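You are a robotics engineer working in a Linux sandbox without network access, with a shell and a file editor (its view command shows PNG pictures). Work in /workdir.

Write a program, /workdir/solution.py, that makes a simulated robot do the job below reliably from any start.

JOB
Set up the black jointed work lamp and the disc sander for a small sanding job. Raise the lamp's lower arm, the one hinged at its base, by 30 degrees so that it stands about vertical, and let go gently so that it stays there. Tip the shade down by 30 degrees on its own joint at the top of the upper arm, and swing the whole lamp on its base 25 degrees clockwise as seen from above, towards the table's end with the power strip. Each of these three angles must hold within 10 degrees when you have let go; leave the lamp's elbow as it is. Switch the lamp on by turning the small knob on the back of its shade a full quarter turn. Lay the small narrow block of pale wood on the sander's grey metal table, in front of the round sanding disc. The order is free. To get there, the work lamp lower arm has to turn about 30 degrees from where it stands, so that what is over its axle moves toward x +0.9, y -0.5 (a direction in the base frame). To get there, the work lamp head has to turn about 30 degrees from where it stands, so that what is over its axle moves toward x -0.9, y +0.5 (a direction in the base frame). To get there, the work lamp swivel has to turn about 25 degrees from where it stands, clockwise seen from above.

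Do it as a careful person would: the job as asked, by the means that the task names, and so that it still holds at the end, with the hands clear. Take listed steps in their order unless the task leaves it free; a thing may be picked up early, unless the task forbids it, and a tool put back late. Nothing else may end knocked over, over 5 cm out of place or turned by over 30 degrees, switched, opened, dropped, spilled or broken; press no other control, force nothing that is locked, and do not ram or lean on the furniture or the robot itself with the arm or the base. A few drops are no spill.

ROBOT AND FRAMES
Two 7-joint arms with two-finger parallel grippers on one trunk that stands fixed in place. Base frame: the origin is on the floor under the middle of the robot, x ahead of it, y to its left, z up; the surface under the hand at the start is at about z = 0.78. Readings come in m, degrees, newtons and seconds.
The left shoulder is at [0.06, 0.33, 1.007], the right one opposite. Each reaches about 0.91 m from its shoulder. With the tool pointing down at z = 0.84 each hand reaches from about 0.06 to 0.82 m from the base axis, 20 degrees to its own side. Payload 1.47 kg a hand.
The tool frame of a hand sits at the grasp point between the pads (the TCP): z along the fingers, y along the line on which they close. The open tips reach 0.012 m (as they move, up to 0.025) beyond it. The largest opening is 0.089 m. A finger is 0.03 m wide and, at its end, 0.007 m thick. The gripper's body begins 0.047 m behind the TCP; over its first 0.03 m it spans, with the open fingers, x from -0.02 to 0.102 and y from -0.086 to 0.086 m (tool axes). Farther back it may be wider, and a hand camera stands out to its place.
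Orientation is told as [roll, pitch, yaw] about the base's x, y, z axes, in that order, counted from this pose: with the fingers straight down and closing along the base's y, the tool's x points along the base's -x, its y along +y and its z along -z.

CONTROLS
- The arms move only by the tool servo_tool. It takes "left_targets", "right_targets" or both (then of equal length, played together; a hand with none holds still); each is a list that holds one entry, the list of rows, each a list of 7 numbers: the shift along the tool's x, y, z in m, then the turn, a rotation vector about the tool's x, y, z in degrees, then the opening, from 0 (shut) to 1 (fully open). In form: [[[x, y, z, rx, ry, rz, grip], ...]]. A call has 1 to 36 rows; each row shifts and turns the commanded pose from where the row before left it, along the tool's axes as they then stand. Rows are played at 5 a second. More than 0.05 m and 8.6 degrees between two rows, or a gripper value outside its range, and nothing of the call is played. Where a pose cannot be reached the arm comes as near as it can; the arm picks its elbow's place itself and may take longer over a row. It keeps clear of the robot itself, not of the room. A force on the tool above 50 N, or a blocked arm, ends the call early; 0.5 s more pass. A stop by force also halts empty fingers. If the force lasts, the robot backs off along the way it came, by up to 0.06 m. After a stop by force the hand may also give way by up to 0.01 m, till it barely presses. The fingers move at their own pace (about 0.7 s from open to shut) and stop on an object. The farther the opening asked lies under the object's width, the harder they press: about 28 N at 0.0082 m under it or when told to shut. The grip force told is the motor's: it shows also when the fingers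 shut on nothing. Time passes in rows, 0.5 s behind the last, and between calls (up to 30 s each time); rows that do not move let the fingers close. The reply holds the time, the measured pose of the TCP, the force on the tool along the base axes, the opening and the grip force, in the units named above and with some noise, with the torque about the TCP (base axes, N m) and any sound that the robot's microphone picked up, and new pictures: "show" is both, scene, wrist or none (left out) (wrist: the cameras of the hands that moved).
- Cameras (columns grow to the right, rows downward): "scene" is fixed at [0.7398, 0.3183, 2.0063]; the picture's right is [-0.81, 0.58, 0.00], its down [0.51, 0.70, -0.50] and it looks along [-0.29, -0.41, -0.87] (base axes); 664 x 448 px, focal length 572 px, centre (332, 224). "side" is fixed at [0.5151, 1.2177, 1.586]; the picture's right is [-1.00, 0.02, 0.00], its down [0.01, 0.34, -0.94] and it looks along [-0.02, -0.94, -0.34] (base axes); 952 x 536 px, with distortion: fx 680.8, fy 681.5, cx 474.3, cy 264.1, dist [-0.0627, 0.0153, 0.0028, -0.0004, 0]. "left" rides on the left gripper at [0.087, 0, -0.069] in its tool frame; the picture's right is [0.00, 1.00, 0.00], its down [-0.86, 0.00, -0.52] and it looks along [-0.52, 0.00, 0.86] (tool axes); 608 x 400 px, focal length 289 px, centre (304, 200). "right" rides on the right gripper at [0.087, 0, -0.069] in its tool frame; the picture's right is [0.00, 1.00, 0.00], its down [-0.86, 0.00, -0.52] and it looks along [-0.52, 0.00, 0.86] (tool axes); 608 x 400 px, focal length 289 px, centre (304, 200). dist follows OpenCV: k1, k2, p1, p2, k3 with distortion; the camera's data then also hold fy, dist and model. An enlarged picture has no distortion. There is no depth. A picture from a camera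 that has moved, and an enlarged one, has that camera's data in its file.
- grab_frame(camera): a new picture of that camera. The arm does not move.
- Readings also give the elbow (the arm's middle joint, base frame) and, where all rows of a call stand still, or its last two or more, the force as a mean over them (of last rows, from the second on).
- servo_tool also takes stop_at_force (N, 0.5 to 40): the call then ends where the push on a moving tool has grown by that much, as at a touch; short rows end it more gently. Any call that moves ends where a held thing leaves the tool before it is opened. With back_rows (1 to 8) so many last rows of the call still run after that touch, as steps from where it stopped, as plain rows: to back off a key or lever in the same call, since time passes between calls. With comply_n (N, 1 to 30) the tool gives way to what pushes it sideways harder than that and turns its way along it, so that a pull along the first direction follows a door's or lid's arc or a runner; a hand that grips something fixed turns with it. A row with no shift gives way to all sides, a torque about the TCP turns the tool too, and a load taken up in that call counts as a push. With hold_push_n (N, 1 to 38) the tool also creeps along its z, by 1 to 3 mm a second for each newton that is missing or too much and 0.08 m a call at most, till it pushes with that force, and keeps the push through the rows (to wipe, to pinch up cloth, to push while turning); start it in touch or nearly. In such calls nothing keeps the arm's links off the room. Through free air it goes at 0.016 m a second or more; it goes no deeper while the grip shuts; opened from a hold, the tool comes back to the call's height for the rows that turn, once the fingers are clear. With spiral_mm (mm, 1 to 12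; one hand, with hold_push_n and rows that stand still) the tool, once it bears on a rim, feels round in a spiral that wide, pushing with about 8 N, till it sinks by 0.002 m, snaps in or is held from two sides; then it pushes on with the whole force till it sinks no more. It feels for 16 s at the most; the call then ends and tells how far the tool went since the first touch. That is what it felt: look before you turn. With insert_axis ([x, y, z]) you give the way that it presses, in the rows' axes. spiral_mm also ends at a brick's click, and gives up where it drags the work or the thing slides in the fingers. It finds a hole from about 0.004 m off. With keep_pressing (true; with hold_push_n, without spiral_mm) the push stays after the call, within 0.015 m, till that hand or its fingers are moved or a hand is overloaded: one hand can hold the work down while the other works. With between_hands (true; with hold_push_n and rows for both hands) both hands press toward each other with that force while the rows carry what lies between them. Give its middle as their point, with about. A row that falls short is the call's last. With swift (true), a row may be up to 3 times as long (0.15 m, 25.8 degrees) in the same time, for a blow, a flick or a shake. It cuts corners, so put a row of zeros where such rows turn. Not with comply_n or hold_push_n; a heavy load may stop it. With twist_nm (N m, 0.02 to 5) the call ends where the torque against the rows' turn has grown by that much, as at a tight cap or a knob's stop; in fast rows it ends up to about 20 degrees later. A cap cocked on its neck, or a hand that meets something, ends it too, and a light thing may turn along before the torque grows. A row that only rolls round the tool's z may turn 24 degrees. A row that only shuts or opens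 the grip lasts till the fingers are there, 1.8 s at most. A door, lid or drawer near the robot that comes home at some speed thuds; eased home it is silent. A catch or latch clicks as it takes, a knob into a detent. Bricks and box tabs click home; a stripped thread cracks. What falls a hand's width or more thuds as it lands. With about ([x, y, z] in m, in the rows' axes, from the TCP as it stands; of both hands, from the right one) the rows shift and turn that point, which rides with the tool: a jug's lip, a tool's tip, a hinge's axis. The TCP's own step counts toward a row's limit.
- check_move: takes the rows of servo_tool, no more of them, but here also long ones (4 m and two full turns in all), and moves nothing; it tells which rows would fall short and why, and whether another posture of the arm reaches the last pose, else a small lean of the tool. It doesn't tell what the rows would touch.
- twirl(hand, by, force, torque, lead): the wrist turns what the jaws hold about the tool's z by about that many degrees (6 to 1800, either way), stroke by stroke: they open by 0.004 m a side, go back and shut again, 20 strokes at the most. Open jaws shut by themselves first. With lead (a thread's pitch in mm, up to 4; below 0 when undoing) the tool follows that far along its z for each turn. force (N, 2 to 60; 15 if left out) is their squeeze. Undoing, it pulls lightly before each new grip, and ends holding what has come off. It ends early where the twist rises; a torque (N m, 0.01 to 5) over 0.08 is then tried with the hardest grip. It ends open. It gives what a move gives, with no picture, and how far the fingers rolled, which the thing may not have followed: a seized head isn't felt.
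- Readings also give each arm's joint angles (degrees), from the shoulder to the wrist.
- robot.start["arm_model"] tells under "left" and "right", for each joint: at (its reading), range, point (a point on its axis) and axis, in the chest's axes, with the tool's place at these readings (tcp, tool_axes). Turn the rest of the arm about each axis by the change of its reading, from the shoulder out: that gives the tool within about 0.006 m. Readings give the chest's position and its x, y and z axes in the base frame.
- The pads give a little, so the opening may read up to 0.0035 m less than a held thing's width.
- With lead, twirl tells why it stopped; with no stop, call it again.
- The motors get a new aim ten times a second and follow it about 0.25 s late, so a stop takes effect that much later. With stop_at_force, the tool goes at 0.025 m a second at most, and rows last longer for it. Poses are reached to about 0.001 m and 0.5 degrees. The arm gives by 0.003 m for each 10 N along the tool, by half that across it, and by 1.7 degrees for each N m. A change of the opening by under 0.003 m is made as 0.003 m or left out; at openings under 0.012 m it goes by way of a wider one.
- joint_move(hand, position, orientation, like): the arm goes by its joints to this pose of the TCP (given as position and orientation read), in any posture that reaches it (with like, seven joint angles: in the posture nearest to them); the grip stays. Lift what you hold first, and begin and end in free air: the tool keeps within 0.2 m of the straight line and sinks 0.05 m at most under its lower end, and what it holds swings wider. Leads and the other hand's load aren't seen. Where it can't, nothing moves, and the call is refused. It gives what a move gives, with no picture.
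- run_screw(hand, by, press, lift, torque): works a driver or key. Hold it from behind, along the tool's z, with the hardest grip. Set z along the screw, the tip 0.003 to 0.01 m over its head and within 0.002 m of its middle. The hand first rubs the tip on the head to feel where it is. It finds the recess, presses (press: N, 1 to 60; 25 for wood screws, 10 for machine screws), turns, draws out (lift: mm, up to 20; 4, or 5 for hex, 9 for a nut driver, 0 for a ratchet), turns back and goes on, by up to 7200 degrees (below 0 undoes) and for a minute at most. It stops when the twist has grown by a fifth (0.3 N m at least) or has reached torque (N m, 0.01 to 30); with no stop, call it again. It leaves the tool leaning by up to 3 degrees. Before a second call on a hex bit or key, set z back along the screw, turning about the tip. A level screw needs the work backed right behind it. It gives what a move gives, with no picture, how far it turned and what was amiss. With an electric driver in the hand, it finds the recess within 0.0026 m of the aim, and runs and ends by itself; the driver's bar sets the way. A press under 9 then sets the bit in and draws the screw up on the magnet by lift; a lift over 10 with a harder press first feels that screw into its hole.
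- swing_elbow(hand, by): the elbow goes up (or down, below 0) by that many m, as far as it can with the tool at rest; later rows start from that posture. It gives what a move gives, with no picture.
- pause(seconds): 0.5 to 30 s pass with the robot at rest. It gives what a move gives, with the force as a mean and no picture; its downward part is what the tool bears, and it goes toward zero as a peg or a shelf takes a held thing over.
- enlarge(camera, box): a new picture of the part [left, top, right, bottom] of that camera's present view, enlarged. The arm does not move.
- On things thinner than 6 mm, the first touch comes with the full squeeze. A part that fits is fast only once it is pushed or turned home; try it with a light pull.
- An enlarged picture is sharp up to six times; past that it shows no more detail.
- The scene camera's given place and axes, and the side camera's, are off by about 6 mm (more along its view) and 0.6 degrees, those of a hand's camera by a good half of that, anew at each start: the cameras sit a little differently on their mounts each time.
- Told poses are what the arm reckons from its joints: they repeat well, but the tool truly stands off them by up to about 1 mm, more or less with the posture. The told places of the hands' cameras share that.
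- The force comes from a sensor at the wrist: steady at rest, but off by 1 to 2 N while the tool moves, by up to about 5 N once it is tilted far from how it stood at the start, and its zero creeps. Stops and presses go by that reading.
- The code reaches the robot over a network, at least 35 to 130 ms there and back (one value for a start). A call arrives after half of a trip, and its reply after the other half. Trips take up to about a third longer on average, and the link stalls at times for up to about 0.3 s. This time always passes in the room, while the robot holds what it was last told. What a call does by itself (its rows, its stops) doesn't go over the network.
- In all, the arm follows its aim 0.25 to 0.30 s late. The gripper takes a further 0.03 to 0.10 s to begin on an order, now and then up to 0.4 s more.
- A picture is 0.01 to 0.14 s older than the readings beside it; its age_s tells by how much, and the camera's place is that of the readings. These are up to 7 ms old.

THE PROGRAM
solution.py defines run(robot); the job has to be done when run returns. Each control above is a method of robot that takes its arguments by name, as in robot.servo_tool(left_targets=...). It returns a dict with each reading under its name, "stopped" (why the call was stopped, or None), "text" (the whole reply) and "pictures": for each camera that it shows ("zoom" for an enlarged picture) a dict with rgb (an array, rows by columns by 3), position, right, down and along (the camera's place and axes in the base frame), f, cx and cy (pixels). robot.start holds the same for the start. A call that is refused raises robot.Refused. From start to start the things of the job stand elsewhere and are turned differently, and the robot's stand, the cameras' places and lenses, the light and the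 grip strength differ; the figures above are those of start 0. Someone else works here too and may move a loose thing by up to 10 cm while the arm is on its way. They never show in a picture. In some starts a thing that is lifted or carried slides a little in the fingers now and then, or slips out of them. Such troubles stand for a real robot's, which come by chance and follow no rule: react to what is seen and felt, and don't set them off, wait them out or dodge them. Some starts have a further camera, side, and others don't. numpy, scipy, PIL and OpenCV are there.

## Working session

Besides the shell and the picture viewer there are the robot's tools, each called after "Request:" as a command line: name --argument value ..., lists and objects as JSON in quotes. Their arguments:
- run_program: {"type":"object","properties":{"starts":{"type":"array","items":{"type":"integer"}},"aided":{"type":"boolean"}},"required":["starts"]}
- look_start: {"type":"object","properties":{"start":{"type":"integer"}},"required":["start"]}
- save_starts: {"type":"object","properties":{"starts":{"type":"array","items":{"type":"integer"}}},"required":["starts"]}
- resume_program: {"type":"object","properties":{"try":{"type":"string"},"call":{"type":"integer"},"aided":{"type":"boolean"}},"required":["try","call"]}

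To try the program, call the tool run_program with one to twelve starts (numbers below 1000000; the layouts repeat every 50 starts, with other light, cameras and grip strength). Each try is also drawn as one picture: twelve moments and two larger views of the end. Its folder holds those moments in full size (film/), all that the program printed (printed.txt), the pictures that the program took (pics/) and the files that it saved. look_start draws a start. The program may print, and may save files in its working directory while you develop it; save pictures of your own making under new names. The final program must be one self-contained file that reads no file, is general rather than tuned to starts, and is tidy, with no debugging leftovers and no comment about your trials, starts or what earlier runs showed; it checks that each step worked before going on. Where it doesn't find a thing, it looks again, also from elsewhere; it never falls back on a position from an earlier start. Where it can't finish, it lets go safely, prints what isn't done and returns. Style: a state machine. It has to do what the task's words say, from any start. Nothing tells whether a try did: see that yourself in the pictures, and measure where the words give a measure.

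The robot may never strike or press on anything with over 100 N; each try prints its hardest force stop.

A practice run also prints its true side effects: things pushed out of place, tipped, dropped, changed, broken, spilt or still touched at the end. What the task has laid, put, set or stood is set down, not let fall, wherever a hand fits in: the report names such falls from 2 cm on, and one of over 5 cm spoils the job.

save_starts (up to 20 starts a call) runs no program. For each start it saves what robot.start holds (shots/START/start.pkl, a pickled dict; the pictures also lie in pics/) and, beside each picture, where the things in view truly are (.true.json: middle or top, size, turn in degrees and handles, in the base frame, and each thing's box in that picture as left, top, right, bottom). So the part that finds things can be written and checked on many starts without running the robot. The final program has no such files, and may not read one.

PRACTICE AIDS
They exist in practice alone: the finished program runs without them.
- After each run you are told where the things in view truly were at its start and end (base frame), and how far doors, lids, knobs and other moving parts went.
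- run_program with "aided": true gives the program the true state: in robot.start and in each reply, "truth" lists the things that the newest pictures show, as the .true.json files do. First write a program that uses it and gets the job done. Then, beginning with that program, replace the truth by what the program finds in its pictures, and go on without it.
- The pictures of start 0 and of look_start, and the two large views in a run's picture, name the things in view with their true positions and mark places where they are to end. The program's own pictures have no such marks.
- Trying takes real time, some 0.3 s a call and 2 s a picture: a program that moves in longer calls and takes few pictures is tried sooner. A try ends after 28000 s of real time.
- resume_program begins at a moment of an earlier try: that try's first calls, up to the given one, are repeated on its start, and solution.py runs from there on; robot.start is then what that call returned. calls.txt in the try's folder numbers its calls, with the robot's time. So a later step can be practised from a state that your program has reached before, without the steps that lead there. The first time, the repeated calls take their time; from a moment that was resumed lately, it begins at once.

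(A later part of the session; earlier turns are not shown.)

Request:
run_program --starts '[50,51,52,53,56,57,60,63,64,65,66,67]' --aided true

```text
start 50: the program ran to its end; ended at 168 s after 103 calls; force stops 0; side effects: none; picture: runs/017_start50/film.png
truly, at the start (base frame, m): work lamp lower arm middle [0.778, -0.126, 0.997], turned to 0.0 degrees (shut -35.0, open 10.0); work lamp head middle [0.471, 0.056, 1.24], turned to 0.0 degrees (shut -40.0, open 40.0); work lamp swivel middle [0.865, -0.19, 0.824], turned to 22.0 degrees (shut -46.0, open 40.0); work lamp switch middle [0.47, 0.122, 1.29], turned to 0.0 degrees (shut 0.0, open 90.0); wood scrap middle [0.512, -0.256, 0.793], turned 86.0 degrees; disc sander table middle [0.434, 0.148, 0.859], turned to 0.0 degrees (shut 0.0, open 22.0); disc sander disc middle [0.503, 0.16, 0.913], turned to 0.0 degrees (shut 0.0, open 360.0); work lamp upper arm middle [0.616, -0.033, 1.224], turned to 0.0 degrees (shut -40.0, open 15.0); power strip switch middle [0.415, 0.528, 0.838], turned to 36.0 degrees (shut 0.0, open 36.0)
truly, at the end (base frame, m): work lamp lower arm middle [0.864, -0.173, 1.028], turned to -28.3 degrees (shut -35.0, open 10.0); work lamp head middle [0.759, -0.018, 1.354], turned to 28.8 degrees (shut -40.0, open 40.0); work lamp swivel middle [0.865, -0.19, 0.824], turned to -3.8 degrees (shut -46.0, open 40.0); work lamp switch middle [0.787, 0.042, 1.403], turned to 89.6 degrees (shut 0.0, open 90.0); wood scrap middle [0.438, 0.152, 0.885], turned -175.0 degrees; disc sander table middle [0.434, 0.148, 0.859], turned to 0.0 degrees (shut 0.0, open 22.0); power strip switch middle [0.415, 0.528, 0.838], turned to 36.0 degrees (shut 0.0,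 open 36.0)
truly, parts that move: work lamp lower arm turns from -35 (shut) to 10 (open) degrees: 0 at the start, -28.3 to 0 on the way, -28.3 at the end; work lamp head turns from -40 (shut) to 40 (open) degrees: 0 at the start, 0 to 28.8 on the way, 28.8 at the end; work lamp swivel turns from -46 (shut) to 40 (open) degrees: 22 at the start, -3.8 to 22 on the way, -3.8 at the end; work lamp switch turns from 0 (shut) to 90 (open) degrees: 0 at the start, 0 to 89.6 on the way, 89.6 at the end; disc sander table turns from 0 (shut) to 22 (open) degrees: 0 at the start, 0 to 0 on the way, 0 at the end; disc sander disc turns from 0 (shut) to 360 (open) degrees: 0 at the start, 0 to 0 on the way, 0 at the end; work lamp upper arm turns from -40 (shut) to 15 (open) degrees: 0 at the start, 0 to 0.3 on the way, 0.3 at the end; power strip switch turns from 0 (shut) to 36 (open) degrees: 36 at the start, 36 to 36 on the way, 36 at the end
The job is done.

start 51: the program ran to its end; ended at 161 s after 102 calls; force stops 0; side effects: none; picture: runs/017_start51/film.png
truly, at the start (base frame, m): work lamp lower arm middle [0.778, -0.076, 0.997], turned to 0.0 degrees (shut -35.0, open 10.0); work lamp head middle [0.471, 0.106, 1.24], turned to 0.0 degrees (shut -40.0, open 40.0); work lamp swivel middle [0.865, -0.14, 0.824], turned to 22.0 degrees (shut -46.0, open 40.0); work lamp switch middle [0.47, 0.172, 1.29], turned to 0.0 degrees (shut 0.0, open 90.0); wood scrap middle [0.463, -0.407, 0.793], turned 134.0 degrees; disc sander table middle [0.434, 0.198, 0.859], turned to 0.0 degrees (shut 0.0, open 22.0); disc sander disc middle [0.503, 0.21, 0.913], turned to 0.0 degrees (shut 0.0, open 360.0); work lamp upper arm middle [0.616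, 0.017, 1.224], turned to 0.0 degrees (shut -40.0, open 15.0)
truly, at the end (base frame, m): work lamp lower arm middle [0.866, -0.125, 1.028], turned to -29.0 degrees (shut -35.0, open 10.0); work lamp head middle [0.765, 0.023, 1.35], turned to 32.5 degrees (shut -40.0, open 40.0); work lamp swivel middle [0.865, -0.14, 0.824], turned to -3.8 degrees (shut -46.0, open 40.0); work lamp switch middle [0.792, 0.086, 1.397], turned to 89.8 degrees (shut 0.0, open 90.0); wood scrap middle [0.428, 0.196, 0.885], turned -175.0 degrees; disc sander table middle [0.434, 0.198, 0.859], turned to 0.0 degrees (shut 0.0, open 22.0); power strip switch middle [0.415, 0.578, 0.838], turned to 36.0 degrees (shut 0.0, open 36.0)
truly, parts that move: work lamp lower arm turns from -35 (shut) to 10 (open) degrees: 0 at the start, -29 to 0 on the way, -29 at the end; work lamp head turns from -40 (shut) to 40 (open) degrees: 0 at the start, 0 to 32.5 on the way, 32.5 at the end; work lamp swivel turns from -46 (shut) to 40 (open) degrees: 22 at the start, -3.8 to 22 on the way, -3.8 at the end; work lamp switch turns from 0 (shut) to 90 (open) degrees: 0 at the start, 0 to 89.8 on the way, 89.8 at the end; disc sander table turns from 0 (shut) to 22 (open) degrees: 0 at the start, 0 to 0 on the way, 0 at the end; disc sander disc turns from 0 (shut) to 360 (open) degrees: 0 at the start, 0 to 0 on the way, 0 at the end; work lamp upper arm turns from -40 (shut) to 15 (open) degrees: 0 at the start, 0 to 0.3 on the way, 0.3 at the end; disc sander switch turns from 0 (shut) to 36 (open) degrees: -0 at the start, -0 to -0 on the way, -0 at the end
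The job is done.

start 52: the program ran to its end; ended at 166 s after 102 calls; force stops 0; side effects: none; picture: runs/017_start52/film.png
truly, at the start (base frame, m): work lamp lower arm middle [0.778, -0.076, 0.997], turned to 0.0 degrees (shut -35.0, open 10.0); work lamp head middle [0.471, 0.106, 1.24], turned to 0.0 degrees (shut -40.0, open 40.0); work lamp swivel middle [0.865, -0.14, 0.824], turned to 22.0 degrees (shut -46.0, open 40.0); work lamp switch middle [0.47, 0.172, 1.29], turned to 0.0 degrees (shut 0.0, open 90.0); wood scrap middle [0.419, -0.396, 0.793], turned 69.0 degrees; disc sander table middle [0.434, 0.198, 0.859], turned to 0.0 degrees (shut 0.0, open 22.0); disc sander disc middle [0.503, 0.21, 0.913], turned to 0.0 degrees (shut 0.0, open 360.0); work lamp upper arm middle [0.616, 0.017, 1.224], turned to 0.0 degrees (shut -40.0, open 15.0)
truly, at the end (base frame, m): work lamp lower arm middle [0.864, -0.123, 1.028], turned to -28.3 degrees (shut -35.0, open 10.0); work lamp head middle [0.759, 0.033, 1.355], turned to 28.0 degrees (shut -40.0, open 40.0); work lamp swivel middle [0.865, -0.14, 0.824], turned to -4.1 degrees (shut -46.0, open 40.0); work lamp switch middle [0.788, 0.093, 1.405], turned to 89.7 degrees (shut 0.0, open 90.0); wood scrap middle [0.437, 0.197, 0.885], turned -175.0 degrees; disc sander table middle [0.434, 0.198, 0.859], turned to 0.0 degrees (shut 0.0, open 22.0)
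truly, parts that move: work lamp lower arm turns from -35 (shut) to 10 (open) degrees: 0 at the start, -28.3 to 0 on the way, -28.3 at the end; work lamp head turns from -40 (shut) to 40 (open) degrees: 0 at the start, 0 to 28 on the way, 28 at the end; work lamp swivel turns from -46 (shut) to 40 (open) degrees: 22 at the start, -4.1 to 22 on the way, -4.1 at the end; work lamp switch turns from 0 (shut) to 90 (open) degrees: 0 at the start, 0 to 89.7 on the way, 89.7 at the end; disc sander table turns from 0 (shut) to 22 (open) degrees: 0 at the start, 0 to 0 on the way, 0 at the end; disc sander disc turns from 0 (shut) to 360 (open) degrees: 0 at the start, 0 to 0 on the way, 0 at the end; work lamp upper arm turns from -40 (shut) to 15 (open) degrees: 0 at the start, 0 to 0.3 on the way, 0.3 at the end; disc sander switch turns from 0 (shut) to 36 (open) degrees: -0 at the start, -0 to -0 on the way, -0 at the end
The job is done.

start 53: the program ran to its end; ended at 166 s after 102 calls; force stops 0; side effects: none; picture: runs/017_start53/film.png
truly, at the start (base frame, m): work lamp lower arm middle [0.778, -0.126, 0.997], turned to 0.0 degrees (shut -35.0, open 10.0); work lamp head middle [0.471, 0.056, 1.24], turned to 0.0 degrees (shut -40.0, open 40.0); work lamp swivel middle [0.865, -0.19, 0.824], turned to 22.0 degrees (shut -46.0, open 40.0); work lamp switch middle [0.47, 0.122, 1.29], turned to 0.0 degrees (shut 0.0, open 90.0); wood scrap middle [0.498, -0.416, 0.793], turned -140.0 degrees; disc sander table middle [0.434, 0.148, 0.859], turned to 0.0 degrees (shut 0.0, open 22.0); disc sander disc middle [0.503, 0.16, 0.913], turned to 0.0 degrees (shut 0.0, open 360.0); work lamp upper arm middle [0.616, -0.033, 1.224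], turned to 0.0 degrees (shut -40.0, open 15.0); power strip switch middle [0.415, 0.528, 0.838], turned to 36.0 degrees (shut 0.0, open 36.0)
truly, at the end (base frame, m): work lamp lower arm middle [0.865, -0.173, 1.028], turned to -28.6 degrees (shut -35.0, open 10.0); work lamp head middle [0.762, -0.019, 1.354], turned to 29.5 degrees (shut -40.0, open 40.0); work lamp swivel middle [0.865, -0.19, 0.824], turned to -4.3 degrees (shut -46.0, open 40.0); work lamp switch middle [0.791, 0.041, 1.402], turned to 89.3 degrees (shut 0.0, open 90.0); wood scrap middle [0.43, 0.149, 0.885], turned 4.0 degrees; disc sander table middle [0.434, 0.148, 0.859], turned to 0.0 degrees (shut 0.0, open 22.0)
truly, parts that move: work lamp lower arm turns from -35 (shut) to 10 (open) degrees: 0 at the start, -28.6 to 0.1 on the way, -28.6 at the end; work lamp head turns from -40 (shut) to 40 (open) degrees: 0 at the start, 0 to 29.5 on the way, 29.5 at the end; work lamp swivel turns from -46 (shut) to 40 (open) degrees: 22 at the start, -4.4 to 22.1 on the way, -4.3 at the end; work lamp switch turns from 0 (shut) to 90 (open) degrees: 0 at the start, 0 to 89.3 on the way, 89.3 at the end; disc sander table turns from 0 (shut) to 22 (open) degrees: 0 at the start, 0 to 0 on the way, 0 at the end; disc sander disc turns from 0 (shut) to 360 (open) degrees: 0 at the start, 0 to 0 on the way, 0 at the end; work lamp upper arm turns from -40 (shut) to 15 (open) degrees: 0 at the start, 0 to 0.4 on the way, 0.4 at the end; power strip switch turns from 0 (shut) to 36 (open) degrees: 36 at the start, 36 to 36 on the way, 36 at the end
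The job is done.

start 56: the program ran to its end; ended at 166 s after 102 calls; force stops 0; side effects: none; picture: runs/017_start56/film.png
truly, at the start (base frame, m): work lamp lower arm middle [0.778, -0.076, 0.997], turned to 0.0 degrees (shut -35.0, open 10.0); work lamp head middle [0.471, 0.106, 1.24], turned to 0.0 degrees (shut -40.0, open 40.0); work lamp swivel middle [0.865, -0.14, 0.824], turned to 22.0 degrees (shut -46.0, open 40.0); work lamp switch middle [0.47, 0.172, 1.29], turned to 0.0 degrees (shut 0.0, open 90.0); wood scrap middle [0.501, -0.412, 0.793], turned -114.0 degrees; disc sander table middle [0.434, 0.198, 0.859], turned to 0.0 degrees (shut 0.0, open 22.0); disc sander disc middle [0.503, 0.21, 0.913], turned to 0.0 degrees (shut 0.0, open 360.0); work lamp upper arm middle [0.616, 0.017, 1.224], turned to 0.0 degrees (shut -40.0, open 15.0)
truly, at the end (base frame, m): work lamp lower arm middle [0.864, -0.122, 1.028], turned to -28.2 degrees (shut -35.0, open 10.0); work lamp head middle [0.76, 0.032, 1.351], turned to 30.4 degrees (shut -40.0, open 40.0); work lamp swivel middle [0.865, -0.14, 0.824], turned to -3.9 degrees (shut -46.0, open 40.0); work lamp switch middle [0.787, 0.093, 1.399], turned to 89.8 degrees (shut 0.0, open 90.0); wood scrap middle [0.429, 0.199, 0.885], turned 5.0 degrees; disc sander table middle [0.434, 0.198, 0.859], turned to 0.0 degrees (shut 0.0, open 22.0); power strip switch middle [0.415, 0.578, 0.838], turned to 36.0 degrees (shut 0.0, open 36.0)
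truly, parts that move: work lamp lower arm turns from -35 (shut) to 10 (open) degrees: 0 at the start, -28.2 to 0 on the way, -28.2 at the end; work lamp head turns from -40 (shut) to 40 (open) degrees: 0 at the start, 0 to 30.4 on the way, 30.4 at the end; work lamp swivel turns from -46 (shut) to 40 (open) degrees: 22 at the start, -3.9 to 22 on the way, -3.9 at the end; work lamp switch turns from 0 (shut) to 90 (open) degrees: 0 at the start, 0 to 89.8 on the way, 89.8 at the end; disc sander table turns from 0 (shut) to 22 (open) degrees: 0 at the start, 0 to 0 on the way, 0 at the end; disc sander disc turns from 0 (shut) to 360 (open) degrees: 0 at the start, 0 to 0 on the way, 0 at the end; work lamp upper arm turns from -40 (shut) to 15 (open) degrees: 0 at the start, 0 to 0.3 on the way, 0.3 at the end; disc sander switch turns from 0 (shut) to 36 (open) degrees: -0 at the start, -0 to -0 on the way, -0 at the end
The job is done.

start 57: the program ran to its end; ended at 177 s after 108 calls; force stops 0; side effects: none; picture: runs/017_start57/film.png
truly, at the start (base frame, m): work lamp lower arm middle [0.778, -0.126, 0.997], turned to 0.0 degrees (shut -35.0, open 10.0); work lamp head middle [0.471, 0.056, 1.24], turned to 0.0 degrees (shut -40.0, open 40.0); work lamp swivel middle [0.865, -0.19, 0.824], turned to 22.0 degrees (shut -46.0, open 40.0); work lamp switch middle [0.47, 0.122, 1.29], turned to 0.0 degrees (shut 0.0, open 90.0); wood scrap middle [0.384, -0.411, 0.793], turned -116.0 degrees; disc sander table middle [0.434, 0.148, 0.859], turned to 0.0 degrees (shut 0.0, open 22.0); disc sander disc middle [0.503, 0.16, 0.913], turned to 0.0 degrees (shut 0.0, open 360.0); work lamp upper arm middle [0.616, -0.033,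 1.224], turned to 0.0 degrees (shut -40.0, open 15.0); power strip switch middle [0.415, 0.528, 0.838], turned to 36.0 degrees (shut 0.0, open 36.0)
truly, at the end (base frame, m): work lamp lower arm middle [0.865, -0.173, 1.028], turned to -28.4 degrees (shut -35.0, open 10.0); work lamp head middle [0.761, -0.019, 1.353], turned to 29.4 degrees (shut -40.0, open 40.0); work lamp swivel middle [0.865, -0.19, 0.824], turned to -4.0 degrees (shut -46.0, open 40.0); work lamp switch middle [0.789, 0.042, 1.402], turned to 89.7 degrees (shut 0.0, open 90.0); wood scrap middle [0.437, 0.149, 0.885], turned 4.0 degrees; disc sander table middle [0.434, 0.148, 0.859], turned to 0.0 degrees (shut 0.0, open 22.0); power strip switch middle [0.415, 0.528, 0.838], turned to 36.0 degrees (shut 0.0, open 36.0)
truly, parts that move: work lamp lower arm turns from -35 (shut) to 10 (open) degrees: 0 at the start, -28.4 to 0 on the way, -28.4 at the end; work lamp head turns from -40 (shut) to 40 (open) degrees: 0 at the start, 0 to 29.4 on the way, 29.4 at the end; work lamp swivel turns from -46 (shut) to 40 (open) degrees: 22 at the start, -4 to 22 on the way, -4 at the end; work lamp switch turns from 0 (shut) to 90 (open) degrees: 0 at the start, 0 to 89.7 on the way, 89.7 at the end; disc sander table turns from 0 (shut) to 22 (open) degrees: 0 at the start, 0 to 0 on the way, 0 at the end; disc sander disc turns from 0 (shut) to 360 (open) degrees: 0 at the start, 0 to 0 on the way, 0 at the end; work lamp upper arm turns from -40 (shut) to 15 (open) degrees: 0 at the start, 0 to 0.3 on the way, 0.3 at the end; power strip switch turns from 0 (shut) to 36 (open) degrees: 36 at the start, 36 to 36 on the way, 36 at the end
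The job is done.

start 60: the program ran to its end; ended at 197 s after 125 calls; force stops 0; side effects: none; picture: runs/017_start60/film.png
truly, at the start (base frame, m): work lamp lower arm middle [0.778, -0.176, 0.997], turned to 0.0 degrees (shut -35.0, open 10.0); work lamp head middle [0.471, 0.006, 1.24], turned to 0.0 degrees (shut -40.0, open 40.0); work lamp swivel middle [0.865, -0.24, 0.824], turned to 22.0 degrees (shut -46.0, open 40.0); work lamp switch middle [0.47, 0.072, 1.29], turned to 0.0 degrees (shut 0.0, open 90.0); wood scrap middle [0.506, -0.452, 0.793], turned 160.0 degrees; disc sander table middle [0.434, 0.098, 0.859], turned to 0.0 degrees (shut 0.0, open 22.0); work lamp upper arm middle [0.616, -0.083, 1.224], turned to 0.0 degrees (shut -40.0, open 15.0); disc sander disc middle [0.503, 0.11, 0.913], turned to 0.0 degrees (shut 0.0, open 360.0); power strip switch middle [0.415, 0.478, 0.838], turned to 36.0 degrees (shut 0.0, open 36.0); belt cleaning block middle [0.4, -0.406, 0.8], turned -180.0 degrees
truly, at the end (base frame, m): work lamp lower arm middle [0.865, -0.223, 1.028], turned to -28.5 degrees (shut -35.0, open 10.0); work lamp head middle [0.762, -0.067, 1.356], turned to 28.2 degrees (shut -40.0, open 40.0); work lamp swivel middle [0.865, -0.24, 0.824], turned to -4.5 degrees (shut -46.0, open 40.0); work lamp switch middle [0.791, -0.008, 1.405], turned to 89.7 degrees (shut 0.0, open 90.0); wood scrap middle [0.438, 0.096, 0.885], turned 5.0 degrees; disc sander table middle [0.434, 0.098, 0.859], turned to 0.0 degrees (shut 0.0, open 22.0); power strip switch middle [0.415, 0.478, 0.838], turned to 36.0 degrees (shut 0.0, open 36.0); belt cleaning block middle [0.4, -0.406, 0.8], turned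 -180.0 degrees
truly, parts that move: work lamp lower arm turns from -35 (shut) to 10 (open) degrees: 0 at the start, -28.5 to 0.1 on the way, -28.5 at the end; work lamp head turns from -40 (shut) to 40 (open) degrees: 0 at the start, 0 to 28.2 on the way, 28.2 at the end; work lamp swivel turns from -46 (shut) to 40 (open) degrees: 22 at the start, -4.5 to 22 on the way, -4.5 at the end; work lamp switch turns from 0 (shut) to 90 (open) degrees: 0 at the start, 0 to 89.7 on the way, 89.7 at the end; disc sander table turns from 0 (shut) to 22 (open) degrees: 0 at the start, 0 to 0 on the way, 0 at the end; work lamp upper arm turns from -40 (shut) to 15 (open) degrees: 0 at the start, 0 to 0.3 on the way, 0.3 at the end; disc sander disc turns from 0 (shut) to 360 (open) degrees: 0 at the start, 0 to 0 on the way, 0 at the end; power strip switch turns from 0 (shut) to 36 (open) degrees: 36 at the start, 36 to 36 on the way, 36 at the end
pick_block: stopped in row 7 (right hand): the held thing left the tool; the commanded pose is now the measured one
The job is done.

start 63: the program ran to its end; ended at 163 s after 102 calls; force stops 0; side effects: none; picture: runs/017_start63/film.png
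truly, at the start (base frame, m): work lamp lower arm middle [0.778, -0.126, 0.997], turned to 0.0 degrees (shut -35.0, open 10.0); work lamp head middle [0.471, 0.056, 1.24], turned to 0.0 degrees (shut -40.0, open 40.0); work lamp swivel middle [0.865, -0.19, 0.824], turned to 22.0 degrees (shut -46.0, open 40.0); work lamp switch middle [0.47, 0.122, 1.29], turned to 0.0 degrees (shut 0.0, open 90.0); wood scrap middle [0.518, -0.503, 0.793], turned -32.0 degrees; disc sander table middle [0.434, 0.148, 0.859], turned to 0.0 degrees (shut 0.0, open 22.0); disc sander disc middle [0.503, 0.16, 0.913], turned to 0.0 degrees (shut 0.0, open 360.0); work lamp upper arm middle [0.616, -0.033, 1.224], turned to 0.0 degrees (shut -40.0, open 15.0); power strip switch middle [0.415, 0.528, 0.838], turned to 36.0 degrees (shut 0.0, open 36.0)
truly, at the end (base frame, m): work lamp lower arm middle [0.865, -0.174, 1.028], turned to -28.7 degrees (shut -35.0, open 10.0); work lamp head middle [0.761, -0.02, 1.358], turned to 27.6 degrees (shut -40.0, open 40.0); work lamp swivel middle [0.865, -0.19, 0.824], turned to -3.9 degrees (shut -46.0, open 40.0); work lamp switch middle [0.79, 0.039, 1.408], turned to 89.6 degrees (shut 0.0, open 90.0); wood scrap middle [0.431, 0.153, 0.885], turned 4.0 degrees; disc sander table middle [0.434, 0.148, 0.859], turned to 0.0 degrees (shut 0.0, open 22.0)
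truly, parts that move: work lamp lower arm turns from -35 (shut) to 10 (open) degrees: 0 at the start, -28.7 to 0 on the way, -28.7 at the end; work lamp head turns from -40 (shut) to 40 (open) degrees: 0 at the start, 0 to 27.6 on the way, 27.6 at the end; work lamp swivel turns from -46 (shut) to 40 (open) degrees: 22 at the start, -3.9 to 22 on the way, -3.9 at the end; work lamp switch turns from 0 (shut) to 90 (open) degrees: 0 at the start, 0 to 89.6 on the way, 89.6 at the end; disc sander table turns from 0 (shut) to 22 (open) degrees: 0 at the start, 0 to 0 on the way, 0 at the end; disc sander disc turns from 0 (shut) to 360 (open) degrees: 0 at the start, 0 to 0 on the way, 0 at the end; work lamp upper arm turns from -40 (shut) to 15 (open) degrees: 0 at the start, 0 to 0.3 on the way, 0.3 at the end; power strip switch turns from 0 (shut) to 36 (open) degrees: 36 at the start, 36 to 36 on the way, 36 at the end
The job is done.

start 64: the program ran to its end; ended at 162 s after 104 calls; force stops 0; side effects: none; picture: runs/017_start64/film.png
truly, at the start (base frame, m): work lamp lower arm middle [0.728, -0.076, 0.997], turned to 0.0 degrees (shut -35.0, open 10.0); work lamp head middle [0.421, 0.106, 1.24], turned to 0.0 degrees (shut -40.0, open 40.0); work lamp swivel middle [0.815, -0.14, 0.824], turned to 22.0 degrees (shut -46.0, open 40.0); work lamp switch middle [0.42, 0.172, 1.29], turned to 0.0 degrees (shut 0.0, open 90.0); wood scrap middle [0.449, -0.18, 0.793], turned 39.0 degrees; disc sander table middle [0.384, 0.198, 0.859], turned to 0.0 degrees (shut 0.0, open 22.0); disc sander disc middle [0.453, 0.21, 0.913], turned to 0.0 degrees (shut 0.0, open 360.0); work lamp upper arm middle [0.566, 0.017, 1.224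], turned to 0.0 degrees (shut -40.0, open 15.0)
truly, at the end (base frame, m): work lamp lower arm middle [0.815, -0.124, 1.028], turned to -28.7 degrees (shut -35.0, open 10.0); work lamp head middle [0.711, 0.029, 1.355], turned to 29.0 degrees (shut -40.0, open 40.0); work lamp swivel middle [0.815, -0.14, 0.824], turned to -3.7 degrees (shut -46.0, open 40.0); work lamp switch middle [0.739, 0.089, 1.405], turned to 89.8 degrees (shut 0.0, open 90.0); wood scrap middle [0.391, 0.199, 0.885], turned -175.0 degrees; disc sander table middle [0.384, 0.198, 0.859], turned to 0.0 degrees (shut 0.0, open 22.0); power strip switch middle [0.365, 0.578, 0.838], turned to 36.0 degrees (shut 0.0, open 36.0); disc sander plug middle [0.462, 0.571, 0.848], turned -180.0 degrees
truly, parts that move: work lamp lower arm turns from -35 (shut) to 10 (open) degrees: 0 at the start, -28.7 to 0 on the way, -28.7 at the end; work lamp head turns from -40 (shut) to 40 (open) degrees: 0 at the start, 0 to 29 on the way, 29 at the end; work lamp swivel turns from -46 (shut) to 40 (open) degrees: 22 at the start, -3.9 to 22 on the way, -3.7 at the end; work lamp switch turns from 0 (shut) to 90 (open) degrees: 0 at the start, 0 to 89.8 on the way, 89.8 at the end; disc sander table turns from 0 (shut) to 22 (open) degrees: 0 at the start, 0 to 0 on the way, 0 at the end; disc sander disc turns from 0 (shut) to 360 (open) degrees: 0 at the start, 0 to 0 on the way, 0 at the end; work lamp upper arm turns from -40 (shut) to 15 (open) degrees: 0 at the start, 0 to 0.3 on the way, 0.3 at the end; disc sander switch turns from 0 (shut) to 36 (open) degrees: -0 at the start, -0 to -0 on the way, -0 at the end
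The job is done.

start 65: the program ran to its end; ended at 219 s after 131 calls; force stops 0; side effects: none; picture: runs/017_start65/film.png
truly, at the start (base frame, m): work lamp lower arm middle [0.778, -0.126, 0.997], turned to 0.0 degrees (shut -35.0, open 10.0); work lamp head middle [0.471, 0.056, 1.24], turned to 0.0 degrees (shut -40.0, open 40.0); work lamp swivel middle [0.865, -0.19, 0.824], turned to 22.0 degrees (shut -46.0, open 40.0); work lamp switch middle [0.47, 0.122, 1.29], turned to 0.0 degrees (shut 0.0, open 90.0); wood scrap middle [0.482, -0.485, 0.793], turned -9.0 degrees; disc sander table middle [0.434, 0.148, 0.859], turned to 0.0 degrees (shut 0.0, open 22.0); disc sander disc middle [0.503, 0.16, 0.913], turned to 0.0 degrees (shut 0.0, open 360.0); work lamp upper arm middle [0.616, -0.033, 1.224], turned to 0.0 degrees (shut -40.0, open 15.0); belt cleaning block middle [0.4, -0.371, 0.8], turned -180.0 degrees; power strip switch middle [0.415, 0.528, 0.838], turned to 36.0 degrees (shut 0.0, open 36.0)
truly, at the end (base frame, m): work lamp lower arm middle [0.864, -0.171, 1.028], turned to -27.9 degrees (shut -35.0, open 10.0); work lamp head middle [0.759, -0.015, 1.35], turned to 30.4 degrees (shut -40.0, open 40.0); work lamp swivel middle [0.865, -0.19, 0.824], turned to -4.2 degrees (shut -46.0, open 40.0); work lamp switch middle [0.787, 0.046, 1.398], turned to 89.7 degrees (shut 0.0, open 90.0); wood scrap middle [0.437, 0.147, 0.885], turned -175.0 degrees; disc sander table middle [0.434, 0.148, 0.859], turned to 0.0 degrees (shut 0.0, open 22.0); belt cleaning block middle [0.4, -0.371, 0.8], turned -180.0 degrees
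truly, parts that move: work lamp lower arm turns from -35 (shut) to 10 (open) degrees: 0 at the start, -27.9 to 0 on the way, -27.9 at the end; work lamp head turns from -40 (shut) to 40 (open) degrees: 0 at the start, 0 to 30.4 on the way, 30.4 at the end; work lamp swivel turns from -46 (shut) to 40 (open) degrees: 22 at the start, -4.3 to 22 on the way, -4.2 at the end; work lamp switch turns from 0 (shut) to 90 (open) degrees: 0 at the start, 0 to 89.7 on the way, 89.7 at the end; disc sander table turns from 0 (shut) to 22 (open) degrees: 0 at the start, 0 to 0 on the way, 0 at the end; disc sander disc turns from 0 (shut) to 360 (open) degrees: 0 at the start, 0 to 0 on the way, 0 at the end; work lamp upper arm turns from -40 (shut) to 15 (open) degrees: 0 at the start, 0 to 0.3 on the way, 0.3 at the end; power strip switch turns from 0 (shut) to 36 (open) degrees: 36 at the start, 36 to 36 on the way, 36 at the end
The job is done.

start 66: the program ran to its end; ended at 161 s after 100 calls; force stops 0; side effects: none; picture: runs/017_start66/film.png
truly, at the start (base frame, m): work lamp lower arm middle [0.778, -0.126, 0.997], turned to 0.0 degrees (shut -35.0, open 10.0); work lamp head middle [0.471, 0.056, 1.24], turned to 0.0 degrees (shut -40.0, open 40.0); work lamp swivel middle [0.865, -0.19, 0.824], turned to 22.0 degrees (shut -46.0, open 40.0); work lamp switch middle [0.47, 0.122, 1.29], turned to 0.0 degrees (shut 0.0, open 90.0); wood scrap middle [0.406, -0.406, 0.793], turned -46.0 degrees; disc sander table middle [0.434, 0.148, 0.859], turned to 0.0 degrees (shut 0.0, open 22.0); disc sander disc middle [0.503, 0.16, 0.913], turned to 0.0 degrees (shut 0.0, open 360.0); work lamp upper arm middle [0.616, -0.033, 1.224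], turned to 0.0 degrees (shut -40.0, open 15.0); power strip switch middle [0.415, 0.528, 0.838], turned to 36.0 degrees (shut 0.0, open 36.0)
truly, at the end (base frame, m): work lamp lower arm middle [0.865, -0.172, 1.028], turned to -28.2 degrees (shut -35.0, open 10.0); work lamp head middle [0.762, -0.013, 1.356], turned to 27.3 degrees (shut -40.0, open 40.0); work lamp swivel middle [0.865, -0.19, 0.824], turned to -5.1 degrees (shut -46.0, open 40.0); work lamp switch middle [0.792, 0.045, 1.406], turned to 89.7 degrees (shut 0.0, open 90.0); wood scrap middle [0.432, 0.145, 0.885], turned 4.0 degrees; disc sander table middle [0.434, 0.148, 0.859], turned to 0.0 degrees (shut 0.0, open 22.0)
truly, parts that move: work lamp lower arm turns from -35 (shut) to 10 (open) degrees: 0 at the start, -28.2 to 0 on the way, -28.2 at the end; work lamp head turns from -40 (shut) to 40 (open) degrees: 0 at the start, 0 to 27.3 on the way, 27.3 at the end; work lamp swivel turns from -46 (shut) to 40 (open) degrees: 22 at the start, -5.2 to 22 on the way, -5.1 at the end; work lamp switch turns from 0 (shut) to 90 (open) degrees: 0 at the start, 0 to 89.7 on the way, 89.7 at the end; disc sander table turns from 0 (shut) to 22 (open) degrees: 0 at the start, 0 to 0 on the way, 0 at the end; disc sander disc turns from 0 (shut) to 360 (open) degrees: 0 at the start, 0 to 0 on the way, 0 at the end; work lamp upper arm turns from -40 (shut) to 15 (open) degrees: 0 at the start, 0 to 0.3 on the way, 0.3 at the end; power strip switch turns from 0 (shut) to 36 (open) degrees: 36 at the start, 36 to 36 on the way, 36 at the end
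The job is done.

start 67: the program ran to its end; ended at 157 s after 100 calls; force stops 0; side effects: none; picture: runs/017_start67/film.png
truly, at the start (base frame, m): work lamp lower arm middle [0.778, -0.126, 0.997], turned to 0.0 degrees (shut -35.0, open 10.0); work lamp head middle [0.471, 0.056, 1.24], turned to 0.0 degrees (shut -40.0, open 40.0); work lamp swivel middle [0.865, -0.19, 0.824], turned to 22.0 degrees (shut -46.0, open 40.0); work lamp switch middle [0.47, 0.122, 1.29], turned to 0.0 degrees (shut 0.0, open 90.0); wood scrap middle [0.5, -0.409, 0.793], turned 91.0 degrees; disc sander table middle [0.434, 0.148, 0.859], turned to 0.0 degrees (shut 0.0, open 22.0); disc sander disc middle [0.503, 0.16, 0.913], turned to 0.0 degrees (shut 0.0, open 360.0); work lamp upper arm middle [0.616, -0.033, 1.224], turned to 0.0 degrees (shut -40.0, open 15.0); belt cleaning block middle [0.4, -0.33, 0.8], turned -180.0 degrees; power strip switch middle [0.415, 0.528, 0.838], turned to 36.0 degrees (shut 0.0, open 36.0)
truly, at the end (base frame, m): work lamp lower arm middle [0.864, -0.171, 1.028], turned to -27.9 degrees (shut -35.0, open 10.0); work lamp head middle [0.758, -0.016, 1.349], turned to 30.8 degrees (shut -40.0, open 40.0); work lamp swivel middle [0.865, -0.19, 0.824], turned to -3.9 degrees (shut -46.0, open 40.0); work lamp switch middle [0.786, 0.046, 1.397], turned to 89.6 degrees (shut 0.0, open 90.0); wood scrap middle [0.441, 0.145, 0.885], turned -176.0 degrees; disc sander table middle [0.434, 0.148, 0.859], turned to 0.0 degrees (shut 0.0, open 22.0); power strip switch middle [0.415, 0.528, 0.838], turned to 36.0 degrees (shut 0.0, open 36.0); belt cleaning block middle [0.4, -0.33, 0.8], turned -180.0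 degrees
truly, parts that move: work lamp lower arm turns from -35 (shut) to 10 (open) degrees: 0 at the start, -27.9 to 0 on the way, -27.9 at the end; work lamp head turns from -40 (shut) to 40 (open) degrees: 0 at the start, 0 to 30.8 on the way, 30.8 at the end; work lamp swivel turns from -46 (shut) to 40 (open) degrees: 22 at the start, -3.9 to 22 on the way, -3.9 at the end; work lamp switch turns from 0 (shut) to 90 (open) degrees: 0 at the start, 0 to 89.6 on the way, 89.6 at the end; disc sander table turns from 0 (shut) to 22 (open) degrees: 0 at the start, 0 to 0 on the way, 0 at the end; disc sander disc turns from 0 (shut) to 360 (open) degrees: 0 at the start, 0 to 0 on the way, 0 at the end; work lamp upper arm turns from -40 (shut) to 15 (open) degrees: 0 at the start, 0 to 0.3 on the way, 0.3 at the end; power strip switch turns from 0 (shut) to 36 (open) degrees: 36 at the start, 36 to 36 on the way, 36 at the end
The job is done.
```

```bash
cd /workdir; for s in 57 60 65; do echo "--- $s"; awk '/== make_room/,0' runs/017_start$s/log.txt | grep -v "^   \. " | cut -c1-170; done; echo; awk '/== make_room/,0' runs/017_start65/log.txt | cut -c1-170 | sed -n 1,70p
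```

```text
--- 57
== make_room
== find_block
  block (array([ 0.383, -0.412,  0.782, 58.522]), 0, 0.94) [[0.384, -0.411, 0.793], -116.0, [0.075, 0.032, 0.026]]
== pick_block
  grasp yaw 180 lean 0 [0.    0.    0.027]
  block (array([ 0.385, -0.411,  0.784, 59.09 ]), 0, 0.96) [[0.384, -0.411, 0.793], -116.0, [0.075, 0.032, 0.026]]
  block (array([ 0.446, -0.455,  0.781, 59.416]), 0, 0.98) [[0.447, -0.455, 0.793], -116.0, [0.075, 0.032, 0.026]]
== pick_block
  grasp yaw 180 lean 0 [0.    0.    0.027]
  block (array([ 0.447, -0.455,  0.783, 60.041]), 0, 0.95) [[0.447, -0.455, 0.793], -116.0, [0.075, 0.032, 0.026]]
  block (array([ 0.447, -0.455,  0.782, 59.571]), 0, 0.97) [[0.447, -0.455, 0.793], -116.0, [0.075, 0.032, 0.026]]
== place_block
  block (array([ 0.44 ,  0.149,  0.871, -1.227]), 0, 0.92) [[0.437, 0.149, 0.885], 4.0, [0.075, 0.032, 0.026]]
== finish
The job is done.
--- 60
== make_room
== find_block
  block (array([  0.503,  -0.451,   0.78 , 154.896]), 0, 0.95) [[0.506, -0.452, 0.793], 160.0, [0.075, 0.032, 0.026]]
== pick_block
  grasp yaw 0 lean 0 [0.    0.    0.027]
  block (array([  0.506,  -0.452,   0.782, 154.98 ]), 0, 0.97) [[0.506, -0.452, 0.793], 160.0, [0.075, 0.032, 0.026]]
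  block (array([  0.507,  -0.452,   0.782, 155.09 ]), 0, 0.97) [[0.506, -0.452, 0.793], 160.0, [0.075, 0.032, 0.026]]
pick_block: stopped in row 7 (right hand): the held thing left the tool; the commanded pose is now the measured one
== find_block
  block (array([  0.507,  -0.458,   0.781, 152.867]), 0, 0.93) [[0.509, -0.459, 0.793], 158.0, [0.075, 0.032, 0.026]]
== pick_block
  grasp yaw 0 lean 0 [0.    0.    0.027]
  block (array([  0.51 ,  -0.458,   0.782, 152.975]), 0, 0.97) [[0.509, -0.459, 0.793], 158.0, [0.075, 0.032, 0.026]]
  block (array([  0.51 ,  -0.458,   0.782, 152.937]), 0, 0.97) [[0.509, -0.459, 0.793], 158.0, [0.075, 0.032, 0.026]]
== place_block
  block (array([ 0.439,  0.096,  0.873, -0.345]), 0, 0.95) [[0.438, 0.096, 0.885], 5.0, [0.075, 0.032, 0.026]]
== finish
The job is done.
--- 65
== make_room
== find_block
  block (array([  0.482,  -0.486,   0.779, 165.643]), 0, 0.92) [[0.482, -0.485, 0.793], -9.0, [0.075, 0.032, 0.026]]
== pick_block
  grasp yaw 0 lean 0 [0.    0.    0.027]
  block (array([  0.485,  -0.486,   0.782, 165.726]), 0, 0.95) [[0.482, -0.485, 0.793], -9.0, [0.075, 0.032, 0.026]]
  block (array([  0.6  ,  -0.424,   0.778, 101.838]), 1, 0.96) [[0.482, -0.485, 0.793], -9.0, [0.075, 0.032, 0.026]]
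== pick_block
  grasp yaw 180 lean 0 [0.    0.    0.027]
  block (array([  0.483,  -0.483,   0.782, 166.622]), 0, 0.92) [[0.482, -0.485, 0.793], -9.0, [0.075, 0.032, 0.026]]
== pick_block
  grasp yaw 0 lean 0 [0.    0.    0.027]
  block (array([  0.486,  -0.486,   0.784, 166.205]), 0, 0.94) [[0.482, -0.485, 0.793], -9.0, [0.075, 0.032, 0.026]]
  block (array([  0.6  ,  -0.425,   0.78 , 102.149]), 1, 0.97) [[0.482, -0.485, 0.793], -9.0, [0.075, 0.032, 0.026]]
== pick_block
  grasp yaw 180 lean 0 [0.    0.    0.027]
  block (array([  0.483,  -0.483,   0.783, 166.694]), 0, 0.93) [[0.482, -0.485, 0.793], -9.0, [0.075, 0.032, 0.026]]
== pick_block
  grasp yaw 0 lean 0 [0.    0.    0.027]
  block (array([  0.486,  -0.486,   0.784, 166.078]), 0, 0.94) [[0.482, -0.485, 0.793], -9.0, [0.075, 0.032, 0.026]]
  block (array([  0.486,  -0.485,   0.783, 165.392]), 0, 0.94) [[0.482, -0.485, 0.793], -9.0, [0.075, 0.032, 0.026]]
== place_block
  block (array([ 0.435,  0.148,  0.874, -0.759]), 0, 0.95) [[0.437, 0.147, 0.885], -175.0, [0.075, 0.032, 0.026]]
== finish
The job is done.

== make_room
   . jo l t 104.2 [0.433 0.343 1.253] F [0.2, -0.3, 0.3] T [0.08, 0.07, 0.01] o 0.0888 [ 58 -43 -41 101 -11  88 -87]  
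   . jo l t 105.9 [0.249 0.519 1.23 ] F [-0.3, -0.3, -0.3] T [0.06, -0.03, 0.0] o 0.0888 [  44  -52  -33   97  -32  126 -133]  
== find_block
   . jo r t 108.4 [ 0.532 -0.478  1.489] F [0.1, 0.3, -0.8] T [-0.03, -0.1, -0.05] o 0.0884 [-12 -24 -12 106 -72  -4  21]  
   . jo r t 111.6 [ 0.526 -0.51   1.327] F [0.5, 0.6, -1.0] T [-0.12, -0.06, -0.1] o 0.0884 [ -5 -26  -7 110 -36  45 -65]  
   . jo r t 114.1 [ 0.391 -0.332  1.143] F [0.2, 0.7, -0.5] T [-0.1, 0.03, -0.01] o 0.0884 [   0  -26    0  113    0   93 -150]  
   . se r t 115.5 [ 0.391 -0.332  1.143] F [0.3, 0.5, -0.4] T [-0.07, 0.05, -0.01] o 0.0884 [   0  -26    0  113    0   93 -150]  
   . se r t 116.5 [ 0.391 -0.332  1.143] F [0.4, 0.4, -0.5] T [-0.07, 0.05, -0.01] o 0.0884 [   0  -26    0  113    0   93 -150]  
  block (array([  0.482,  -0.486,   0.779, 165.643]), 0, 0.92) [[0.482, -0.485, 0.793], -9.0, [0.075, 0.032, 0.026]]
== pick_block
  grasp yaw 0 lean 0 [0.    0.    0.027]
   . jo r t 119.9 [ 0.391 -0.333  1.143] F [0.6, 0.4, 0.0] T [-0.06, 0.09, 0.0] o 0.0884 [  0 -26  -1 113   0  93 -78]  
   . jo r t 122.1 [ 0.392 -0.332  1.143] F [0.2, 1.1, 0.2] T [-0.16, 0.03, 0.0] o 0.0884 [  0 -26   0 113   0  93  -6]  
   . se r t 124.8 [ 0.482 -0.486  0.925] F [0.0, 0.5, -0.3] T [-0.08, 0.01, -0.01] o 0.0456 [ -9  -1 -11 125   0  56  -6]  
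   . se r t 126.2 [ 0.482 -0.485  0.925] F [0.4, 0.6, -0.3] T [-0.09, 0.07, 0.0] o 0.0456 [ -9  -1 -11 125   0  56  -6]  
  block (array([  0.485,  -0.486,   0.782, 165.726]), 0, 0.95) [[0.482, -0.485, 0.793], -9.0, [0.075, 0.032, 0.026]]
   . se r t 127.9 [ 0.485 -0.486  0.866] F [0.5, 0.7, 0.1] T [-0.11, 0.06, 0.0] o 0.0456 [ -9   5 -11 129   2  46  -7]  
   . se r t 129.3 [ 0.485 -0.486  0.866] F [0.2, 0.4, -0.3] T [-0.07, 0.02, -0.01] o 0.0456 [ -9   5 -11 129   2  46  -7]  
  block (array([  0.6  ,  -0.424,   0.778, 101.838]), 1, 0.96) [[0.482, -0.485, 0.793], -9.0, [0.075, 0.032, 0.026]]
== pick_block
  grasp yaw 180 lean 0 [0.    0.    0.027]
   . se r t 132.9 [ 0.391 -0.331  1.142] F [0.1, 0.6, -0.7] T [-0.1, 0.01, 0.0] o 0.0456 [  0 -26   0 113   0  93  -6]  
   . jo r t 135.8 [ 0.391 -0.333  1.142] F [0.3, 0.5, -0.8] T [-0.08, 0.06, 0.0] o 0.0456 [  -1  -26    0  113    0   93 -112]  
   . se r t 138.8 [ 0.6   -0.424  0.925] F [0.4, 0.4, -0.4] T [-0.07, 0.07, 0.0] o 0.0456 [  -5   17   -5  102    2   61 -113]  
   . se r t 140.2 [ 0.6   -0.423  0.925] F [0.2, 0.3, -0.1] T [-0.06, 0.03, 0.0] o 0.0456 [  -5   17   -5  102    2   61 -113]  
  block (array([  0.483,  -0.483,   0.782, 166.622]), 0, 0.92) [[0.482, -0.485, 0.793], -9.0, [0.075, 0.032, 0.026]]
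== pick_block
  grasp yaw 0 lean 0 [0.    0.    0.027]
   . se r t 143.8 [ 0.392 -0.331  1.143] F [0.2, 0.4, -1.1] T [-0.07, 0.02, -0.01] o 0.0456 [   0  -26    0  113    0   93 -111]  
   . jo r t 146.7 [ 0.391 -0.333  1.143] F [0.4, 0.6, -0.3] T [-0.09, 0.07, 0.0] o 0.0456 [ -1 -26   0 113   0  93  -7]  
   . se r t 149.5 [ 0.483 -0.484  0.929] F [0.3, 0.3, -0.3] T [-0.05, 0.05, -0.01] o 0.0456 [-10  -1 -10 125   0  56  -6]  
   . se r t 150.9 [ 0.483 -0.484  0.929] F [0.5, 0.5, -0.4] T [-0.08, 0.08, 0.0] o 0.0456 [-10  -1 -10 125   0  56  -6]  
  block (array([  0.486,  -0.486,   0.784, 166.205]), 0, 0.94) [[0.482, -0.485, 0.793], -9.0, [0.075, 0.032, 0.026]]
   . se r t 152.7 [ 0.485 -0.486  0.868] F [0.7, 0.6, 0.1] T [-0.09, 0.1, -0.01] o 0.0456 [-10   5 -10 129   1  47  -7]  
   . se r t 154.1 [ 0.485 -0.486  0.869] F [0.5, 0.7, 0.0] T [-0.11, 0.07, 0.0] o 0.0456 [-10   4 -10 129   1  47  -7]  
  block (array([  0.6  ,  -0.425,   0.78 , 102.149]), 1, 0.97) [[0.482, -0.485, 0.793], -9.0, [0.075, 0.032, 0.026]]
== pick_block
  grasp yaw 180 lean 0 [0.    0.    0.027]
   . se r t 157.7 [ 0.391 -0.332  1.142] F [0.2, 0.5, -0.7] T [-0.08, 0.03, -0.01] o 0.0456 [ -1 -26   0 113   0  93  -7]  
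   . jo r t 160.7 [ 0.392 -0.333  1.143] F [0.3, 0.3, 0.0] T [-0.04, 0.05, 0.0] o 0.0456 [   0  -26    0  113    0   93 -112]  
   . se r t 163.7 [ 0.599 -0.426  0.927] F [-0.1, 0.5, -0.4] T [-0.09, -0.01, 0.0] o 0.0456 [  -5   17   -6  102    2   61 -114]  
   . se r t 165.1 [ 0.599 -0.426  0.928] F [0.1, 0.7, -0.5] T [-0.11, 0.02, 0.0] o 0.0456 [  -5   17   -6  102    2   61 -114]  
  block (array([  0.483,  -0.483,   0.783, 166.694]), 0, 0.93) [[0.482, -0.485, 0.793], -9.0, [0.075, 0.032, 0.026]]
== pick_block
  grasp yaw 0 lean 0 [0.    0.    0.027]
   . se r t 168.7 [ 0.39  -0.331  1.141] F [0.3, 0.4, -0.5] T [-0.06, 0.05, -0.01] o 0.0456 [   0  -27    0  114    0   93 -112]  
   . jo r t 171.6 [ 0.391 -0.333  1.142] F [0.2, 0.5, 0.3] T [-0.09, 0.03, 0.0] o 0.0456 [ -1 -26   0 113   0  93  -7]  
   . se r t 174.4 [ 0.483 -0.483  0.929] F [-0.2, 1.0, -0.6] T [-0.14, -0.02, 0.0] o 0.0456 [-10  -1 -10 125   0  57  -6]  
   . se r t 175.8 [ 0.483 -0.482  0.929] F [0.3, 1.1, -0.3] T [-0.16, 0.04, 0.0] o 0.0456 [-10  -1 -10 125   0  57  -6]  
  block (array([  0.486,  -0.486,   0.784, 166.078]), 0, 0.94) [[0.482, -0.485, 0.793], -9.0, [0.075, 0.032, 0.026]]
   . se r t 177.4 [ 0.486 -0.486  0.871] F [0.6, 0.6, 0.2] T [-0.1, 0.08, 0.0] o 0.0456 [-10   4 -10 129   1  47  -7]  
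   . se r t 178.8 [ 0.486 -0.486  0.87 ] F [0.2, 0.8, -0.1] T [-0.12, 0.03, 0.0] o 0.0456 [-10   4 -10 129   1  47  -7]  
  block (array([  0.486,  -0.485,   0.783, 165.392]), 0, 0.94) [[0.482, -0.485, 0.793], -9.0, [0.075, 0.032, 0.026]]
   . se r t 180.3 [ 0.485 -0.486  0.866] F [0.2, 0.8, 0.2] T [-0.12, 0.04, 0.0] o 0.0456 [-10   5 -10 129   1  46  -6]  
   . se r t 183.1 [ 0.486 -0.485  0.809] F [0.2, 0.4, -0.1] T [-0.06, 0.02, 0.0] o 0.0456 [-10  12 -10 132   3  37  -8]  
   . se r t 184.9 [ 0.486 -0.485  0.81 ] F [0.0, 0.5, -0.1] T [-0.06, 0.0, 0.0] o 0.0284 [-10  12 -10 132   3  37  -8]  
   . se r t 187.1 [ 0.485 -0.485  0.929] F [0.2, 0.7, -0.6] T [-0.1, 0.03, 0.0] o 0.0284 [-10  -1 -10 124   0  56  -5]  
   . se r t 188.5 [ 0.485 -0.485  0.929] F [0.3, 0.6, -0.4] T [-0.08, 0.05, 0.0] o 0.0284 [-10  -1 -10 124   0  56  -5]  
== place_block
   . jo r t 190.8 [ 0.486 -0.485  0.929] F [0.1, 0.6, -0.6] T [-0.09, 0.02, -0.01] o 0.0284 [ -9  -1 -11 124   0  56 -78]  
   . jo r t 193.0 [ 0.486 -0.485  0.93 ] F [0.5, 0.6, -0.4] T [-0.09, 0.08, 0.0] o 0.0284 [  -9   -1  -11  124    0   56 -150]  
   . se r t 198.4 [0.434 0.148 0.927] F [0.3, 0.1, -0.6] T [-0.01, 0.04, 0.0] o 0.0284 [  34   30   23   85  -12   67 -121]  
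   . se r t 203.1 [0.434 0.147 0.902] F [0.8, 1.0, -0.3] T [-0.13, 0.09, 0.01] o 0.0284 [  34   31   23   88  -13   64 -121] stopped in row 21 (right hand): the force on 
   . se r t 204.5 [0.434 0.147 0.902] F [0.7, 0.6, -0.5] T [-0.11, 0.11, 0.0] o 0.0284 [  34   31   23   88  -13   64 -121]  
   . se r t 206.2 [0.434 0.147 0.902] F [0.6, 0.6, -0.6] T [-0.1, 0.09, 0.0] o 0.046 [  34   31   23   88  -13   64 -121]  
   . se r t 207.5 [0.434 0.147 0.942] F [0.4, 1.0, -0.5] T [-0.15, 0.06, -0.01] o 0.046 [  34   30   24   84  -12   69 -121]  
   . se r t 208.9 [0.4   0.108 1.027] F [0.4, 0.3, -0.4] T [-0.05, 0.07, 0.0] o 0.046 [  31   17   26   88   -8   78 -123]  
   . se r t 210.8 [0.401 0.108 1.028] F [0.3, 0.7, -0.1] T [-0.1, 0.05, -0.01] o 0.0888 [  31   17   26   88   -8   78 -123]  
  block (array([ 0.435,  0.148,  0.874, -0.759]), 0, 0.95) [[0.437, 0.147, 0.885], -175.0, [0.075, 0.032, 0.026]]
```

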